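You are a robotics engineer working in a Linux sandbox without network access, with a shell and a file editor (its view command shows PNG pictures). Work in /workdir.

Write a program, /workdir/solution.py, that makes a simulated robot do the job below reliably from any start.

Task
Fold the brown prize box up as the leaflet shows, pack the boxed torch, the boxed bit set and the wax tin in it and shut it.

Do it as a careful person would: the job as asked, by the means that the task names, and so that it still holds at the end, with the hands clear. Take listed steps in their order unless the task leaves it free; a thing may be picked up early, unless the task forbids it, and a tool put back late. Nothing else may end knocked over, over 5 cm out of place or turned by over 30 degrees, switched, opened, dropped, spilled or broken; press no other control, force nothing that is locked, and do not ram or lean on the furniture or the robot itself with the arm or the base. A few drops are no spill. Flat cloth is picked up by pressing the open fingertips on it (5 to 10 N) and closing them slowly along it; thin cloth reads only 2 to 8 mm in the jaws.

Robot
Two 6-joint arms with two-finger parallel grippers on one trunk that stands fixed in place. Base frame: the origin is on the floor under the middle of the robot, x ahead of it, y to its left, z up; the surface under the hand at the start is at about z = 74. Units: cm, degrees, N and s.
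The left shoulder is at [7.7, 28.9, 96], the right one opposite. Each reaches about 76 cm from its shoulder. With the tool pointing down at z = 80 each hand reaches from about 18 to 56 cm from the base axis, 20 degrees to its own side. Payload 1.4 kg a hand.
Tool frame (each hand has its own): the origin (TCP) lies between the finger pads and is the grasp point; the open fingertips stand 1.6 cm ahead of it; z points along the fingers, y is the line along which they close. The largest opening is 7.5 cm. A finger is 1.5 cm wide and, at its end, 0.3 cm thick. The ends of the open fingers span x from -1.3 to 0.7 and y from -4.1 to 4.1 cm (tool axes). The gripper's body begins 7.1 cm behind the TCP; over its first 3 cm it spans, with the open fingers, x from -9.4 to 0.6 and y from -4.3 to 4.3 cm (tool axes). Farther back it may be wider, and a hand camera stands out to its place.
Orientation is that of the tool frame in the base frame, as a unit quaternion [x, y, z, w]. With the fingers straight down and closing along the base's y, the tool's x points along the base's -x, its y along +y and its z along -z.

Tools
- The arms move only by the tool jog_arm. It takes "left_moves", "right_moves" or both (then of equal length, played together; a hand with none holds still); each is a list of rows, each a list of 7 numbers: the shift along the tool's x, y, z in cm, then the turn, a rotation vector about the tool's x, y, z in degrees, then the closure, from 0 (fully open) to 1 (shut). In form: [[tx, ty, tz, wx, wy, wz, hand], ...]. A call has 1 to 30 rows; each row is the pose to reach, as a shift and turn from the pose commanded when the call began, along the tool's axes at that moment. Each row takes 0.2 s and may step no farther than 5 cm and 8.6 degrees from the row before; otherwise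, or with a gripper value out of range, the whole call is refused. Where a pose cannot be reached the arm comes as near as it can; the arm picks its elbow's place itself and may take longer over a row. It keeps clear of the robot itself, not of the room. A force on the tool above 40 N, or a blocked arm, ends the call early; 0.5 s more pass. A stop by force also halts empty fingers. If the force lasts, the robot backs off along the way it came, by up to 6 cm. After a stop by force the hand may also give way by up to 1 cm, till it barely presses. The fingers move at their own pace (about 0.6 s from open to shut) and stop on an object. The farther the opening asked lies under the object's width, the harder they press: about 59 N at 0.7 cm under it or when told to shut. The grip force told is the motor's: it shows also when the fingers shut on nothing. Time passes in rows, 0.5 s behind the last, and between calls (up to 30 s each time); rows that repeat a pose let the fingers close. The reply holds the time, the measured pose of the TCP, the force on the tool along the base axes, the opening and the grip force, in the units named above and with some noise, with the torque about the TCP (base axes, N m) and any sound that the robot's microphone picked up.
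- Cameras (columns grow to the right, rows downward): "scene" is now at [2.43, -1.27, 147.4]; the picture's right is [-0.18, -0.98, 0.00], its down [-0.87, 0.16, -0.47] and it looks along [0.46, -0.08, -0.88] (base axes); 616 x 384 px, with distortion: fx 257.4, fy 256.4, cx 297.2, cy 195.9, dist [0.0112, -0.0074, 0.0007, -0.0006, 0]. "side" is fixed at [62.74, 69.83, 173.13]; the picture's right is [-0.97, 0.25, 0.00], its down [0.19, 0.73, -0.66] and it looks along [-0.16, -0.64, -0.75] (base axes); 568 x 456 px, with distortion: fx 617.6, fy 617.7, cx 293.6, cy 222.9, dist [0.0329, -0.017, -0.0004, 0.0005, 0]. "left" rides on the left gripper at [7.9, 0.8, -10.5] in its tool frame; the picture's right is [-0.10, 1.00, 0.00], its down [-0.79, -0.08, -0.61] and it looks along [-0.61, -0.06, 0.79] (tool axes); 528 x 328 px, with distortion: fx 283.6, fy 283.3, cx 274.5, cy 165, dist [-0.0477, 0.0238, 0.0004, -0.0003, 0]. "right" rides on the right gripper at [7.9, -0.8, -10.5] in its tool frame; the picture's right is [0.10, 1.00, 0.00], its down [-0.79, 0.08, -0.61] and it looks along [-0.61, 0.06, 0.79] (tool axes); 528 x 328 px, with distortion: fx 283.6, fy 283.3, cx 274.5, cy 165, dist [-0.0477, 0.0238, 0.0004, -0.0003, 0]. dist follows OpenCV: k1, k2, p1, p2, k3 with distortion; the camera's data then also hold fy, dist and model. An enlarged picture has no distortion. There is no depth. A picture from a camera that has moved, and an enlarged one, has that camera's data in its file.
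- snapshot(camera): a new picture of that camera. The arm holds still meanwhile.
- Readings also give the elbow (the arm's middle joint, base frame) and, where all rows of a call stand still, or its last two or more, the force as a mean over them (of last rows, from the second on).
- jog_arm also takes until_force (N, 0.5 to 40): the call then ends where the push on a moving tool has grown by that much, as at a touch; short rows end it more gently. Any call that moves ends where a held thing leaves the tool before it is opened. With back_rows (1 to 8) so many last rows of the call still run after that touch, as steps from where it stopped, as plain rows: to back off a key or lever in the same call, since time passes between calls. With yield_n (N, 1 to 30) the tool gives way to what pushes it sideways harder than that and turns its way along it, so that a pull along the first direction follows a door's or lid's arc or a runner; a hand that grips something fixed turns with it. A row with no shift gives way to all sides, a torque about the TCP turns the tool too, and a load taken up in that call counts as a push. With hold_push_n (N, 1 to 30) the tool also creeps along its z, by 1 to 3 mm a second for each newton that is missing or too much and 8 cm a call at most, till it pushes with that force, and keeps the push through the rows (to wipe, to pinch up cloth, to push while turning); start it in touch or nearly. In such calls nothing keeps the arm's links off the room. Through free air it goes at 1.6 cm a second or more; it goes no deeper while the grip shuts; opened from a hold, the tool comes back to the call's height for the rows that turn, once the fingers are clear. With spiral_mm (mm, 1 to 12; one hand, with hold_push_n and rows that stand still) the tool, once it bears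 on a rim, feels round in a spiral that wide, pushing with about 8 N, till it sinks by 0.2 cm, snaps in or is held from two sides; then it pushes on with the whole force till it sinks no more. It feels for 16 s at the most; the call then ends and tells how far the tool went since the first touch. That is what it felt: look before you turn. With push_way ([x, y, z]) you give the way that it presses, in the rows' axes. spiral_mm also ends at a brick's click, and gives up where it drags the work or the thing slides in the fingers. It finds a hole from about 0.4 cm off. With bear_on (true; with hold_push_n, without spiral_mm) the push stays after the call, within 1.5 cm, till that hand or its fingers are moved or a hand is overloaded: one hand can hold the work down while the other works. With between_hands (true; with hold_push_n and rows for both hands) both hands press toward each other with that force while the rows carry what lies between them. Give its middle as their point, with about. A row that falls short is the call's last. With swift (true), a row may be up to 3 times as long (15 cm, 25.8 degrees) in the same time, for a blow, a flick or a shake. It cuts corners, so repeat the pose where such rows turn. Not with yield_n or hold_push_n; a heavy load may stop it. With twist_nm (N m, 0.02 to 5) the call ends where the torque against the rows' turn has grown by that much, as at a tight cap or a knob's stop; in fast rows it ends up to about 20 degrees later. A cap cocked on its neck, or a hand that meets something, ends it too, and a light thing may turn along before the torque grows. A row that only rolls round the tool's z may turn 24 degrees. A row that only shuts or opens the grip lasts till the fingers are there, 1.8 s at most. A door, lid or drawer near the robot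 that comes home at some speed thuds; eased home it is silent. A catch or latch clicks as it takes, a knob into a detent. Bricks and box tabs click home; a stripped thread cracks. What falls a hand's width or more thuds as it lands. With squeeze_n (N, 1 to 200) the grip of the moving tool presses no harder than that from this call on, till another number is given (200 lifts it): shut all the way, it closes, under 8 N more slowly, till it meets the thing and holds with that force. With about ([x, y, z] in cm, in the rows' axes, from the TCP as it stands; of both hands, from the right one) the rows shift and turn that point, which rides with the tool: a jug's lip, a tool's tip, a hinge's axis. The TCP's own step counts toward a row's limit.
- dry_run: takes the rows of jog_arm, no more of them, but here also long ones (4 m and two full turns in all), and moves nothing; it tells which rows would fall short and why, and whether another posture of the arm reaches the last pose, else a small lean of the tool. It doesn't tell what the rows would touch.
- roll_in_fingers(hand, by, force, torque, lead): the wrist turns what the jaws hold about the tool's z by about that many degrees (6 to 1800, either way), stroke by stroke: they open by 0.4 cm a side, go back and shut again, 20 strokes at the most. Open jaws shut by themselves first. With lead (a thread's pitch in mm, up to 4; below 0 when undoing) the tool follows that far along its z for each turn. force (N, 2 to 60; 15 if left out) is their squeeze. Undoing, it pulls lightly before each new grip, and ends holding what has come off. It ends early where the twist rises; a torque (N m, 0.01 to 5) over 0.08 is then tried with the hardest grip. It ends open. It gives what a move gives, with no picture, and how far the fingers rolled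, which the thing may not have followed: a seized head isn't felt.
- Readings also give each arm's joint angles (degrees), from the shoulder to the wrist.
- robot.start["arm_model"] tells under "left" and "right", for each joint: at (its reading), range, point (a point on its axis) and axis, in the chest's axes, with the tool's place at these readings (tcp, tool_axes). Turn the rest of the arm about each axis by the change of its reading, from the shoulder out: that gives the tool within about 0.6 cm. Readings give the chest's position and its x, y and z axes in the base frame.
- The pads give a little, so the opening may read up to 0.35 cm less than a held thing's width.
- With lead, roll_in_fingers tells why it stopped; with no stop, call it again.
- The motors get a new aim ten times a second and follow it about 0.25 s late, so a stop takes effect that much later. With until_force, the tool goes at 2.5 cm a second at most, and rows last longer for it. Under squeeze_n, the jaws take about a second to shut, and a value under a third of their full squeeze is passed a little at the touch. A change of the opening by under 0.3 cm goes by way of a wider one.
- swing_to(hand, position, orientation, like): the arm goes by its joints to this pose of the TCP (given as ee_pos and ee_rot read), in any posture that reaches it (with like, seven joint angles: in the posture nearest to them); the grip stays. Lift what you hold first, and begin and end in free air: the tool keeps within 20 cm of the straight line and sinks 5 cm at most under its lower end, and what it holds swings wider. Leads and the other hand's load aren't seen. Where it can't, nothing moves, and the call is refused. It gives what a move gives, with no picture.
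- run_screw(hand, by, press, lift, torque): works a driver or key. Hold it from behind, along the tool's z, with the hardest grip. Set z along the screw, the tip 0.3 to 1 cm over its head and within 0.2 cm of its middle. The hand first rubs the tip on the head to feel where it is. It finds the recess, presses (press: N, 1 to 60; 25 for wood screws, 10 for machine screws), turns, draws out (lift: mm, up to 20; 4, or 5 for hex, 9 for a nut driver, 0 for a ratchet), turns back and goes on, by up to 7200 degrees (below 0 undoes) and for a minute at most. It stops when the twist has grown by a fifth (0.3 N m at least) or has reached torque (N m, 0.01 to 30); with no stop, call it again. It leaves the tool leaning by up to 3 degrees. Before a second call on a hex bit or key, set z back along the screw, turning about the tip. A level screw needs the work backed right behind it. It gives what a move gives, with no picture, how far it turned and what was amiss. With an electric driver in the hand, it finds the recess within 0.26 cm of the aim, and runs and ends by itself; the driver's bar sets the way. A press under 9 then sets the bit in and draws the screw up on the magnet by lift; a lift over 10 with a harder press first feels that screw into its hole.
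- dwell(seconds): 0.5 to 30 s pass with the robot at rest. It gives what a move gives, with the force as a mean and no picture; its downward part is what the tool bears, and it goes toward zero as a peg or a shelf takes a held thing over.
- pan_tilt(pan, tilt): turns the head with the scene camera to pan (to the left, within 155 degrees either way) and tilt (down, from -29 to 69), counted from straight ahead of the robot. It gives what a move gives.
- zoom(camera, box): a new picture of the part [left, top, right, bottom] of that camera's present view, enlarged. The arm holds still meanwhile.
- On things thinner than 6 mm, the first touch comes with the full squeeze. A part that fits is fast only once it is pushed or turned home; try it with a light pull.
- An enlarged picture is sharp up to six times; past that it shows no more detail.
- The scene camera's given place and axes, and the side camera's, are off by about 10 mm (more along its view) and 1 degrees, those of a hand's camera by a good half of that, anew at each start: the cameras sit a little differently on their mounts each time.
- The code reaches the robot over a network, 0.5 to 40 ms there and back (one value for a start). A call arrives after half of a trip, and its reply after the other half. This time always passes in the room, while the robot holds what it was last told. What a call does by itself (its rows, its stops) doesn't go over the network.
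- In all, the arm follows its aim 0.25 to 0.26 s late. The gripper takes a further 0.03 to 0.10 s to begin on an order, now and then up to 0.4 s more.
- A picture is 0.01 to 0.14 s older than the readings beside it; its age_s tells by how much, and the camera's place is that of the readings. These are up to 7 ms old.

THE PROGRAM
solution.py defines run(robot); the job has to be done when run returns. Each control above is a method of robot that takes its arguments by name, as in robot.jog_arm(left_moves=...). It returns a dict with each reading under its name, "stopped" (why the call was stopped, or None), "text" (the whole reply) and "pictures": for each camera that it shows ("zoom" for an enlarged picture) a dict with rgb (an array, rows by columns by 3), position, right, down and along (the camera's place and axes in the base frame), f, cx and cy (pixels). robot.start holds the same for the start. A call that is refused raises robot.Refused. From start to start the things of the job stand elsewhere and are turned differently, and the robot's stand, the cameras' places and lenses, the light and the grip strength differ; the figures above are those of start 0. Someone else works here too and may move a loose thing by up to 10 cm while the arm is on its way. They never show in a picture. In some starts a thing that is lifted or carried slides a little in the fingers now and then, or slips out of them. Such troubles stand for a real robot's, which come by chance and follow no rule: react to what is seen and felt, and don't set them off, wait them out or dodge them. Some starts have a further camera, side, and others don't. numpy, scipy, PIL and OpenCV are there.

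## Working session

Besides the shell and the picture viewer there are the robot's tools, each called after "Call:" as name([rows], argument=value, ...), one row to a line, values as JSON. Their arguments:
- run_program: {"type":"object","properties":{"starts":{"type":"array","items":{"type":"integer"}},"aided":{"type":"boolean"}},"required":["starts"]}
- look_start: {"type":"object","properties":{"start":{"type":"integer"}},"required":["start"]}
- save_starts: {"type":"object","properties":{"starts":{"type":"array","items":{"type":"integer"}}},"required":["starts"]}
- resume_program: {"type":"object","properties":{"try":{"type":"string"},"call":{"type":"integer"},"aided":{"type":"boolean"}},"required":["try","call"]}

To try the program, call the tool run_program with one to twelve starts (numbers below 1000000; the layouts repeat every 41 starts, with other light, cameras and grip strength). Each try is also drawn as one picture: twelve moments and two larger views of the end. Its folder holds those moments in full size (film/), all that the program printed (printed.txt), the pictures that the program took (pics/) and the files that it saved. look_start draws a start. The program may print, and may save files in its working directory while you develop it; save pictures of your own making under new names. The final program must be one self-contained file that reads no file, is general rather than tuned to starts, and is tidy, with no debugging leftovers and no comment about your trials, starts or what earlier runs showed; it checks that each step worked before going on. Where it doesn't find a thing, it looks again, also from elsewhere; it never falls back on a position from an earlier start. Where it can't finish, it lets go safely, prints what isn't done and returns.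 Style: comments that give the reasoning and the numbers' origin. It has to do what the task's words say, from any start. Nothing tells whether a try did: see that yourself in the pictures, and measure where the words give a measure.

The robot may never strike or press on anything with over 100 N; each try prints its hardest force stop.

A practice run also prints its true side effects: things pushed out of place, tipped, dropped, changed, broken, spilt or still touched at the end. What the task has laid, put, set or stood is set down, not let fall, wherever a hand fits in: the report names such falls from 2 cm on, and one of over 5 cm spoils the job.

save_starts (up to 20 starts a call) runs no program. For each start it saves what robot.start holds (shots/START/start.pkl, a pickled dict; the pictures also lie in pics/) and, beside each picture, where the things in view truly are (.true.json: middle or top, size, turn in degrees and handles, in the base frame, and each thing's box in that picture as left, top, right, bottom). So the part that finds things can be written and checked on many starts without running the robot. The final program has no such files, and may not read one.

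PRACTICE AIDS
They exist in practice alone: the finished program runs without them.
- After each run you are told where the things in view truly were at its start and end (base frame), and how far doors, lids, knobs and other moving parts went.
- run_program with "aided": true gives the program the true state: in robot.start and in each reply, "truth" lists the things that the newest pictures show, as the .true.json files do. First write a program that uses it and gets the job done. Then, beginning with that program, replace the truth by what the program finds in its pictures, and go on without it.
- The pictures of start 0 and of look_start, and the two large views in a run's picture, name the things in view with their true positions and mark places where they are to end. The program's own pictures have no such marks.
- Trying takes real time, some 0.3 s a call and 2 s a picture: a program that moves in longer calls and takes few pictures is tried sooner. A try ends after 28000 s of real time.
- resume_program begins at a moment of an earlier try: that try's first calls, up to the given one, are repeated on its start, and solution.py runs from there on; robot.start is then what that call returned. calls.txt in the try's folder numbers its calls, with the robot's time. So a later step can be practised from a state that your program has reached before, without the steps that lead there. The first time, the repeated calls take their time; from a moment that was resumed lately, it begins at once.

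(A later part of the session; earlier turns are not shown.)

View /workdir/tmp/m.png

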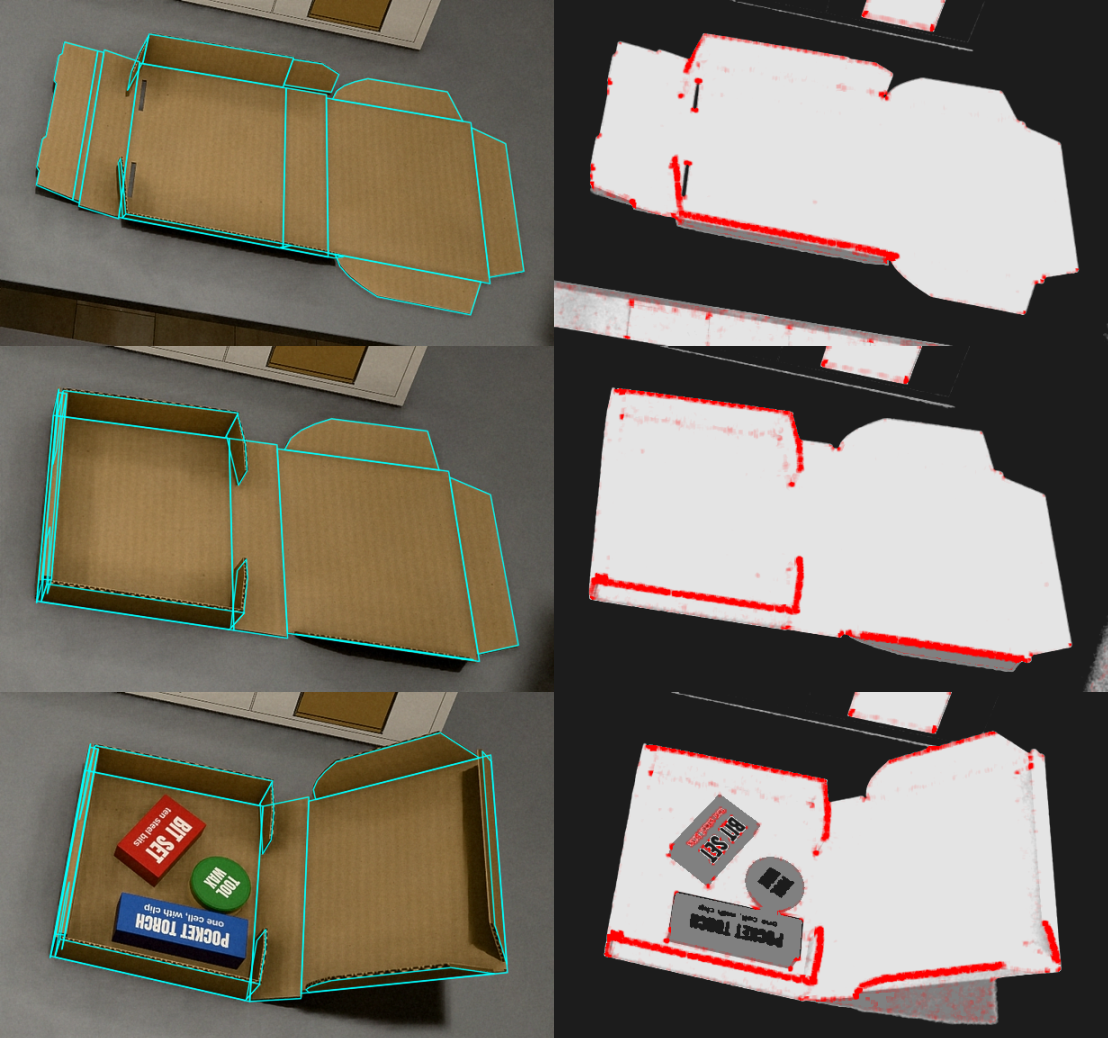

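```bash
cd /workdir && wc -l src/* dev/* && cat src/10_geom.py src/25_card.py
```

```text
   133 src/10_geom.py
   165 src/20_arm.py
   104 src/25_card.py
   167 src/30_vision.py
    82 src/35_track.py
   197 src/40_rig.py
    87 src/50_survey.py
   236 src/60_plan.py
   491 src/70_fold.py
    84 src/80_pack.py
    56 src/90_job.py
    18 dev/data.py
    47 dev/e1.py
    27 dev/e2.py
    48 dev/e3.py
    40 dev/feas.py
    18 dev/feas2.py
   145 dev/harness.py
    42 dev/kin.py
    31 dev/mock0.py
    59 dev/mot0.py
    24 dev/off.py
    73 dev/vis.py
    30 dev/why.py
     4 dev/x.py
  2408 total
import re
from collections import Counter
from contextlib import suppress
from itertools import product

import cv2
import numpy as np
from scipy.optimize import least_squares
from scipy.spatial.distance import cdist
from scipy.spatial.transform import Rotation

TABLE = 74.0                    # height of the table top, from the robot's description
HANDS = ("left", "right")


def other(hand):
    return HANDS[hand == "left"]


class Trouble(Exception):
    """A step did not work; the text says which."""


# ------------------------------------------------------------------ geometry

def V(*numbers):
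    return np.array(numbers, float)


def unit(v):
    return v / (np.linalg.norm(v, axis=-1, keepdims=True) + 1e-12)


def sin(degrees):
    return np.sin(np.radians(degrees))


def cos(degrees):
    return np.cos(np.radians(degrees))


def atan2(y, x):
    return np.degrees(np.arctan2(y, x))


def wrap(degrees, period=360):
    return (degrees + period / 2) % period - period / 2


def RX(a):
    c, s = cos(a), sin(a)
    return np.array([[1, 0, 0], [0, c, -s], [0, s, c]])


def RY(a):
    c, s = cos(a), sin(a)
    return np.array([[c, 0, s], [0, 1, 0], [-s, 0, c]])


def RZ(a):
    c, s = cos(a), sin(a)
    return np.array([[c, -s, 0], [s, c, 0], [0, 0, 1]])


def to_rotvec(R):
    return np.degrees(Rotation.from_matrix(R).as_rotvec())


def from_rotvec(w):
    return cv2.Rodrigues(np.radians(w))[0]


class Pose:
    """A rigid placement; `a @ b` chains poses and `a @ points` carries points over."""

    def __init__(self, p=(0, 0, 0), R=np.eye(3)):
        self.p, self.R = np.array(p, float), R

    def __matmul__(self, other):
        if isinstance(other, Pose):
            return Pose(self.p + self.R @ other.p, self.R @ other.R)
        return self.p + np.asarray(other, float) @ self.R.T

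    def inv(self):
        return Pose(-self.R.T @ self.p, self.R.T)

    def shifted(self, by):
        return Pose(self.p + by, self.R)

    def nudged(self, x):
        """Shifted by x[:3] and turned about its own origin by the rotation vector x[3:]."""
        return Pose(self.p + x[:3], from_rotvec(x[3:6]) @ self.R)

    def toward(self, other, share):
        return self.nudged(share * np.r_[other.p - self.p, to_rotvec(other.R @ self.R.T)])

    def gap(self, other):
        """Distance and angle to another pose."""
        return np.linalg.norm(other.p - self.p), np.linalg.norm(to_rotvec(other.R @ self.R.T))

    @property
    def yaw(self):
        return atan2(self.R[1, 0], self.R[0, 0])


def on_table(x, y, yaw):
    return Pose((x, y, TABLE), RZ(yaw))


def tool(facing, lean=0, toward=0):
    """Axes of a hand that points down, with its camera side facing the bearing `facing`
    and its body leant over by `lean` toward the bearing `toward`."""
    return RZ(toward) @ RY(lean) @ RZ(facing - toward) @ np.diag([1.0, -1, -1])


def jacobian(function, x, step=1e-3):
    value = function(x)
    return value, np.array([(function(x + step * e) - value) / step for e in np.eye(len(x))]).T


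def robust_fit(residuals, x, rounds=2):
    """Minimise Cauchy-weighted residuals plus |x|^2. Both are counted in standard
    deviations, so x = 0 is the prior guess. Returns x and its covariance."""
    for _ in range(rounds):
        r, J = jacobian(residuals, x)
        step = np.zeros(len(x))
        for _ in range(6):
            weighted = J.T / (1 + (r + J @ step) ** 2)
            information = weighted @ J + np.eye(len(x))
            step = -np.linalg.solve(information, weighted @ r + x)
        x = x + step
    return x, np.linalg.inv(information)



# ------------------------------------------------------------------ the box
# Box frame: origin on the table under the middle of the box's floor, y toward the front
# wall, x toward the side that lies farther from the robot. Sizes were measured on
# rectified pictures of the flat blank.

CARD = 0.3


class Panel:
    """A stiff piece of the blank. Its frame lies in the middle of its crease, with x toward
    the panel that it hangs on, y along the crease and z out of the box's inner face."""

    def __init__(self, parent, corners):
        """`corners` go round the flat panel, from one end of its crease to the other."""
        corners = np.c_[corners, np.full(len(corners), CARD / 2)]
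        along = corners[-1] - corners[0]
        self.parent = parent
        self.flat = Pose(corners[0] + along / 2, RZ(atan2(along[1], along[0]) + 90))
        if (self.flat.inv() @ corners)[:, 0].mean() > 0:
            self.flat, corners = self.flat @ Pose(R=RZ(180)), corners[::-1]
        self.corners = self.flat.inv() @ corners
        self.low, self.high = self.corners.min(0), self.corners.max(0)
        self.length = -np.interp(0, -self.corners[:, 1].round(3), self.corners[:, 0])


def whole(*half):
    return list(half) + [(-x, y) for x, y in half[::-1]]


PANELS = {
    "floor": Panel(None, whole((8.66, -7.66), (8.66, 7.67))),
    "front wall": Panel("floor", whole((8.8, 7.67), (8.8, 11.76))),
    "wall top": Panel("front wall", whole((8.46, 11.76), (8.4, 12.45))),
    "inner wall": Panel("wall top", whole((8.4, 12.45), (8.06, 16.21), (6.62, 16.21), (6.3, 16.51),
                                          (3.3, 16.51), (3.0, 16.21))),
    "back wall": Panel("floor", whole((8.66, -7.66), (8.66, -11.76))),
    "lid": Panel("back wall", whole((8.26, -11.76), (8.26, -26.12))),
    "lid flap": Panel("lid", whole((7.68, -26.12), (6.5, -29.28)))}
SIDES = {"near": -1, "far": 1}
for _side, _sign in SIDES.items():
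    for _name, _parent, _corners in [
            ("side", "floor", [(8.66, 7.33), (12.7, 7.33), (12.7, -7.33), (8.66, -7.33)]),
            ("front ear", _side + " side", [(9.02, 7.33), (9.02, 12.52), (11.52, 12.52), (12.51, 10.52), (12.51, 7.33)]),
            ("back ear", _side + " side", [(9.02, -7.33), (9.02, -12.18), (11.5, -12.18), (12.51, -10.22),
                                           (12.51, -7.33)]),
            ("wing", "lid", [(8.25, -12.38), (9.33, -12.82), (10.13, -13.62), (10.83, -14.73), (11.46, -16.05),
                             (11.46, -24.1), (8.25, -25.33)])]:
        PANELS[_side + " " + _name] = Panel(_parent, np.array(_corners) * (_sign, 1))


class Card:
    """Where the box lies and how far each crease is folded (0 is flat)."""

    def __init__(self, pose, angles=None):
        self.pose, self.angles = pose, {**dict.fromkeys(PANELS, 0.0), **(angles or {})}
        self.crease, self.frame = {}, {}        # a panel's frame before and after its own fold
        carried = {None: pose}
        for name, panel in PANELS.items():
            self.crease[name] = carried[panel.parent] @ panel.flat
            self.frame[name] = self.crease[name] @ Pose(R=RY(self.angles[name]))
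            carried[name] = self.frame[name] @ panel.flat.inv()

    def bent(self, angles):
        return Card(self.pose, {**self.angles, **angles})

    @property
    def corners(self):
        return np.vstack([self.frame[name] @ panel.corners for name, panel in PANELS.items()])

    def distance(self, points, names=PANELS):
        """From each point to the nearest of these panels."""
        nearest = np.full(len(points), 99.0)
        for name in names:
            local = (points - self.frame[name].p) @ self.frame[name].R
            outside = local - np.clip(local, PANELS[name].low, PANELS[name].high)
            nearest = np.minimum(nearest, np.sqrt((outside ** 2).sum(1)) - CARD / 2)
        return nearest



class Item:
    """A thing to pack: its length, width and height, its hue in degrees, and the pose of its middle."""

    def __init__(self, name, size, hue, pose=None):
        self.name, self.size, self.hue, self.pose = name, V(*size), hue, pose
        self.round = size[0] == size[1]
        ring = np.arange(0, 360, 15) if self.round else V(45, 135, 225, 315)
        self.rim = np.c_[cos(ring), sin(ring), 0 * ring] * self.size / (2 if self.round else np.sqrt(2))
        self.radius = np.linalg.norm(self.rim[0])

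    def at(self, pose):
        return Item(self.name, self.size, self.hue, pose)

    def distance(self, points):
        local = abs(self.pose.inv() @ points)
        if self.round:
            local = np.c_[np.hypot(local[:, 0], local[:, 1]), 0 * local[:, 1], local[:, 2]]
        return np.linalg.norm(np.maximum(local - self.size / 2, 0), axis=1)


ITEMS = [Item("boxed torch", (9.8, 3.2, 2.6), 220), Item("boxed bit set", (6.6, 4.2, 2.0), 0),
         Item("wax tin", (4.7, 4.7, 2.0), 130)]
```

```bash
cd /workdir && cat src/30_vision.py src/35_track.py dev/data.py
```

```text
# ------------------------------------------------------------------ the blank
# Box frame: origin on the table under the middle of the box's floor, y toward the front
# wall, x toward the side that lies farther from the robot. Sizes were measured on
# rectified pictures of the flat blank.

CARD = 0.3
HALF_OUTLINE = [
    (3.0, 16.21), (3.3, 16.51), (6.3, 16.51), (6.62, 16.21), (8.06, 16.21), (8.46, 11.76), (8.8, 11.76),
    (8.8, 7.67), (9.02, 7.33), (9.02, 12.52), (11.52, 12.52), (12.51, 10.52), (12.51, 7.33), (12.7, 7.33),
    (12.7, -7.33), (12.51, -7.33), (12.51, -10.22), (11.5, -12.18), (9.02, -12.18), (9.02, -7.33),
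    (8.66, -7.66), (8.66, -11.76), (8.26, -11.76), (8.26, -12.38), (9.33, -12.82), (10.13, -13.62),
    (10.83, -14.73), (11.46, -16.05), (11.46, -24.1), (8.26, -25.33), (8.26, -26.12), (7.68, -26.12),
    (6.5, -29.28)]
OUTLINE = np.array(HALF_OUTLINE + [(-x, y) for x, y in HALF_OUTLINE[::-1]])
SLOTS = [np.array([(a, 6.68), (b, 6.68), (b, 7.13), (a, 7.13)]) for a, b in ((2.95, 6.68), (-6.68, -2.95))]


def edge_points(polygons, height):
    """Points every half centimetre along clockwise outlines, with their outward normals."""
    points, normals = [], []
    for polygon in polygons:
        for a, b in zip(polygon, np.roll(polygon, -1, 0)):
            length, along = np.linalg.norm(b - a), unit(b - a)
            if length > 1:
                for s in np.linspace(0.3, length - 0.3, max(2, int(2 * length))):
                    points.append([*(a + s * along), height])
                    normals.append([-along[1], along[0], 0])
    return np.array(points), np.array(normals)


def blank_edges():
    """The flat blank's edges, less the slits beside the ears, which are too narrow to show."""
    points, normals = edge_points([OUTLINE] + SLOTS, CARD)
    slit = (abs(abs(points[:, 0]) - 8.85) < 0.25) & (abs(normals[:, 0]) > 0.99)
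    return points[~slit], normals[~slit]


BLANK_POINTS, BLANK_NORMALS = blank_edges()


# ------------------------------------------------------------------ pictures

def camera_pose(picture):
    u, _, vt = np.linalg.svd(np.c_[picture["right"], picture["down"], picture["along"]])
    return Pose(picture["position"], u @ vt)


def sample(image, uv):
    uv = np.clip(uv, -5000, 5000).astype(np.float32)
    flat = uv.reshape(len(uv), -1, 2)
    values = cv2.remap(image, flat[..., 0], flat[..., 1], cv2.INTER_LINEAR, borderMode=cv2.BORDER_REPLICATE)
    return values.reshape(uv.shape[:-1] + image.shape[2:])


class View:
    """A picture with its lens and the best known pose of its camera."""

    def __init__(self, picture, pose):
        self.rgb, self.pose = picture["rgb"], pose
        self.focal = V(picture["f"], picture.get("fy", picture["f"]))
        self.centre = V(picture["cx"], picture["cy"]) - 0.5      # given from the first pixel's corner
        self.dist = V(*picture.get("dist", [0] * 5))
        self.smooth = cv2.GaussianBlur(self.rgb.astype(np.float32), (0, 0), 0.7)
        # The table and walls are grey, which tells the camera's colour cast. Red less blue
        # is then near zero on table, shadows and the black hands alike, and high on card.
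        pixels = cv2.blur(self.smooth, (5, 5))[::3, ::3].reshape(-1, 3)
        pixels = pixels[(pixels.min(1) > 45) & (pixels.max(1) < 250)]
        ratio = pixels[:, 0] / pixels[:, 2]
        ratio = ratio[(ratio > 0.55) & (ratio < 1.8)]
        self.cast = np.percentile(ratio, 25) if len(ratio) > 50 else 1.2
        self.brown = self.smooth[..., 0] - np.float32(self.cast) * self.smooth[..., 2]
        dark = (cv2.blur(self.rgb, (5, 5)).max(2) < 32).astype(np.uint8)
        self.hidden = cv2.dilate(cv2.morphologyEx(dark, cv2.MORPH_OPEN, np.ones((7, 7))), np.ones((11, 11)))

    def card_evidence(self):
        """1 where the picture is brown and -1 where it is grey; 0 where it is dark or of another colour."""
        red, green, blue = np.moveaxis(self.smooth, -1, 0)
        share = self.brown / (red + 5)
        vivid = (green < 0.5 * red / np.sqrt(self.cast)) | (share < -0.5) | (green > 1.4 * red / np.sqrt(self.cast))
        return (np.clip((share - 0.27) / 0.12, -1, 1) * np.clip((red - 15) / 30, 0, 1) * ~vivid).astype(np.float32)

    def project(self, points, pose=None):
        d = (pose or self.pose).inv() @ points
        x, y = np.moveaxis(d[..., :2] / np.maximum(d[..., 2:], 1e-3), -1, 0)
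        k1, k2, p1, p2, k3 = self.dist
        r = np.minimum(x * x + y * y, 2.5)          # the lens formula folds back far outside the picture
        gain = 1 + r * (k1 + r * (k2 + r * k3))
        bent = np.stack([x * gain + 2 * p1 * x * y + p2 * (r + 2 * x * x),
                         y * gain + 2 * p2 * x * y + p1 * (r + 2 * y * y)], -1)
        return self.centre + self.focal * bent

    def ground(self, uv, height):
        """Where the rays through these pixels meet the level `height`."""
        flat = ((np.array(uv, float) - self.centre) / self.focal).reshape(-1, 1, 2)
        flat = cv2.undistortPoints(flat, np.eye(3), self.dist)[:, 0]
        rays = np.c_[flat, np.ones(len(flat))] @ self.pose.R.T
        return self.pose.p + rays * (height - self.pose.p[2]) / rays[:, 2:]

    def holds(self, uv, border=4):
        return ((uv > border) & (uv < V(*self.rgb.shape[1::-1]) - 1 - border)).all(-1)

    def card_edges(self, points, normals, reach, pose=None):
        """Search up to `reach` pixels across each expected edge for the place where card ends.
        Returns the pixels, the search directions and which of them were found."""
        uv = self.project(points, pose)
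        along = self.project(points + 0.05 * np.cross(normals, V(0, 0, 1)), pose) - uv
        across = unit(np.c_[along[:, 1], -along[:, 0]])
        across *= np.sign(((self.project(points + 0.05 * normals, pose) - uv) * across).sum(1))[:, None]
        steps = np.arange(-reach - 3, reach + 3.01, 0.5)
        profile = sample(self.brown, uv[:, None] + steps[:, None] * across[:, None])
        drop = profile[:, 4:-8] - profile[:, 8:-4]
        inside, outside = profile[:, 1:-11], profile[:, 11:-1]
        score = np.where((inside > 10) & (outside < 0.45 * inside), drop / (np.abs(inside) + 10), 0)
        i, last = np.arange(len(uv)), score.shape[1] - 2
        j = np.clip(score.argmax(1), 1, last)
        found = score[i, j] > 0.15
        for _ in range(3):          # climb to the steepest point of the edge
            j = np.clip(j - 1 + np.argmax([drop[i, j - 1], drop[i, j], drop[i, j + 1]], 0), 1, last)
        a, b, c = drop[i, j - 1], drop[i, j], drop[i, j + 1]
        offset = steps[6 + j] + 0.5 * np.clip(0.5 * (a - c) / np.minimum(a - 2 * b + c, -1e-6), -1, 1)
        uv = uv + (offset[:, None] - 0.1) * across          # blur widens bright things by 0.1 pixel
        return uv, across, found & self.holds(uv) & (sample(self.hidden, uv) == 0)

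    def locate(self, blank, spread, reaches):
        """Find the camera's pose from the flat blank. Returns the pose and the matched edges
        as (points, pixels, directions)."""
        points, normals = blank @ BLANK_POINTS, BLANK_NORMALS @ blank.R.T
        scale, x = np.repeat(spread, 3), np.zeros(6)
        for reach in reaches:
            uv, across, ok = self.card_edges(points, normals, reach, self.pose.nudged(x * scale))
            edges = points[ok], uv[ok], across[ok]
            noise = max(0.5, reach / 6)
            x, _ = robust_fit(lambda y: self.misfit(edges, self.pose.nudged(y * scale)) / noise, x)
        pose = self.pose.nudged(x * scale)
        close = abs(self.misfit(edges, pose)) < 1.0
        return pose, tuple(part[close] for part in edges)

    def misfit(self, edges, pose):
        points, uv, across = edges
        return ((self.project(points, pose) - uv) * across).sum(1)


MAP_CELL = 0.5
MAP_X, MAP_Y = np.arange(-5, 95, MAP_CELL), np.arange(-90, 70, MAP_CELL)


def search_blank(view):
    """The flat blank's rough pose and how well it matches (1 at best): its outline, with a
    margin of bare table, is slid and turned over a map of the table's brown places."""
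    grid = np.stack([*np.meshgrid(MAP_X, MAP_Y), np.full((len(MAP_Y), len(MAP_X)), TABLE + CARD)], -1)
    uv = view.project(grid)
    red, brown = sample(view.smooth[..., 0], uv), sample(view.brown, uv)
    evidence = (np.where((brown > 0.25 * red) & (red > 30), 1, -1) * view.holds(uv, 0)).astype(np.float32)
    middle, half = V(0, -6.4, 0), 58
    best = -1, None
    for yaw in range(-180, 180, 4):
        shape = np.zeros((2 * half + 1, 2 * half + 1), np.float32)
        corners = (OUTLINE - middle[:2]) @ RZ(yaw)[:2, :2].T / MAP_CELL + half
        cv2.fillPoly(shape, [np.round(corners * 8).astype(np.int32)], 1, shift=3)
        margin = cv2.dilate(shape, cv2.getStructuringElement(cv2.MORPH_ELLIPSE, (9, 9))) - shape
        match = cv2.filter2D(evidence, -1, 0.6 * shape / shape.sum() - 0.4 * margin / margin.sum())
        _, score, _, (column, row) = cv2.minMaxLoc(match)
        if score > best[0]:
            best = score, on_table(MAP_X[column], MAP_Y[row], yaw) @ Pose(-middle)
    return best



# ------------------------------------------------------------------ matching models to pictures

# The edges that are cut across the flutes, where the corrugation shows: panel and corner numbers.
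FLUTED = {name: [k for k, step in enumerate(np.diff(panel.flat @ panel.corners, axis=0)) if abs(step[1]) > 1.9]
          for name, panel in PANELS.items() if name.startswith(tuple(SIDES))}
SLABS = {name: np.vstack([panel.corners + V(0, 0, face * CARD / 2) for face in (-1, 1)]) for name, panel in PANELS.items()}


def slabs(card):
    return [card.frame[name] @ corners for name, corners in SLABS.items()]


def filled(shape, bodies):
    """A mask of the convex hulls of these sets of pixels."""
    mask = np.zeros(shape, np.uint8)
    for uv in bodies:
        cv2.fillConvexPoly(mask, cv2.convexHull(np.round(16 * uv).astype(np.int32)), 1, shift=4)
    return mask


def evolve(score, x, spread, rounds=14):
    """Maximise a rough function: draw guesses round x, and draw the next ones like the best of those."""
    chance, shape, count = np.random.default_rng(0), np.diag(np.square(spread)), 12 + 3 * len(x)
    for _ in range(rounds):
        guesses = chance.multivariate_normal(x, shape, count)
        best = guesses[np.argsort([-score(guess) for guess in guesses])[:count // 4]]
        shape, x = 0.35 * shape + 0.5 * (best - x).T @ (best - x) / len(best), best.mean(0)
    return x


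class BoxMatch:
    """Tells how well a state of the box explains a picture: its silhouette should cover what is
    brown and nothing grey, and its raised edges should lie where corrugation shows."""

    def __init__(self, view, place):
        self.view, self.scale = view, view.focal[0] / (view.pose.inv() @ place)[2]        # pixels per cm
        self.brown = view.card_evidence()
        light = np.log(view.smooth[..., 0] + 25)
        speckle = np.sqrt(np.maximum(cv2.cornerMinEigenVal(light, 5), 0))       # straight edges don't count
        grain = np.median(speckle[::4, ::4])
        self.flutes = np.clip((speckle - 2 * grain) / 0.12, 0, 1) * (cv2.blur(self.brown, (5, 5)) > 0)

    def silhouette(self, card):
        bodies = slabs(card)
        uv = self.view.project(np.vstack(bodies))
        return dict(zip(SLABS, np.split(uv, np.cumsum([len(body) for body in bodies]))))

    def score(self, card):
        """In square centimetres of picture explained."""
        bodies = self.silhouette(card)
        mask, lines = filled(self.brown.shape, bodies.values()), np.zeros(self.brown.shape, np.uint8)
        for name, starts in FLUTED.items():
            middle = np.round(16 * bodies[name].reshape(2, -1, 2).mean(0)).astype(np.int32)
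            cv2.polylines(lines, [middle[k:k + 2] for k in starts], False, 1, shift=4)
        return (np.vdot(self.brown, mask) / self.scale + FW * np.vdot(self.flutes, lines)) / self.scale

    def refined(self, guess, loose):
        """The state near `guess` that fits best. The creases named in `loose` may be far off."""
        def score(card):
            return self.score(card) - sum(
                0.02 * change if name in loose else min(0.15 * change, 5)
                for name in PANELS for change in [abs(card.angles[name] - guess.angles[name])])

        def scan(card, name, angles):
            return max((card.bent({name: angle}) for angle in [card.angles[name], *angles]), key=score)

        def polish(card, names, spread, rounds):
            def state(x):
                return Card(on_table(*x[:3]), {**card.angles, **dict(zip(names, abs(x[3:])))})
            start = [*card.pose.p[:2], card.pose.yaw, *[card.angles[name] for name in names]]
            return state(evolve(lambda x: score(state(x)), V(*start), spread * V(1, 1, 3, *[25] * len(names)), rounds))

        card = polish(guess, (), 0.6, 9)
        for name in [*loose, *list(PANELS)[1:]]:
            card = scan(card, name, range(0, 101, 5))
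        card = polish(card, loose, 0.2, 10 + 2 * len(loose))
        for name in list(PANELS)[1:]:
            card = scan(card, name, abs(card.angles[name] + V(-4, -2, 2, 4)))
        return card
FW = 0.6
import sys;sys.path.insert(0,'/workdir/dev')
from off import *
def views(runs=None,cams=('scene',)):
    for d in sorted(glob.glob('/workdir/runs/*/')):
        r=int(d.split('/')[-2][:3]); fs=sorted(glob.glob(d+'view_*.pkl'))
        if not fs or (runs and r not in runs): continue
        S=pickle.load(open(d+'states.pkl','rb'))
        for f in fs:
            v=pickle.load(open(f,'rb'))
            if v['cam'] not in cams or v['n'] not in S: continue
            st=S[v['n']]; j=load_state(Job,Dummy(),st)
            view=View(dict(rgb=v['rgb'],f=v['focal'][0],fy=v['focal'][1],cx=v['centre'][0]+.5,cy=v['centre'][1]+.5,dist=v['dist']),Pose(v['p'],v['R']))
            try:
                c=true_card(st['truth'].values()); rich=sum(t['name'].endswith(('side','front wall','back wall')) for t in v['fresh'])>1
                c=Card(j.fix@(true_card(v['fresh'],c).pose if rich else c.pose),c.angles)
            except Exception as e: continue
            j.robot.truth=st['truth']; j.freshnames={t['name'] for t in v['fresh']}
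            yield r,v['n'],view,c,j
```

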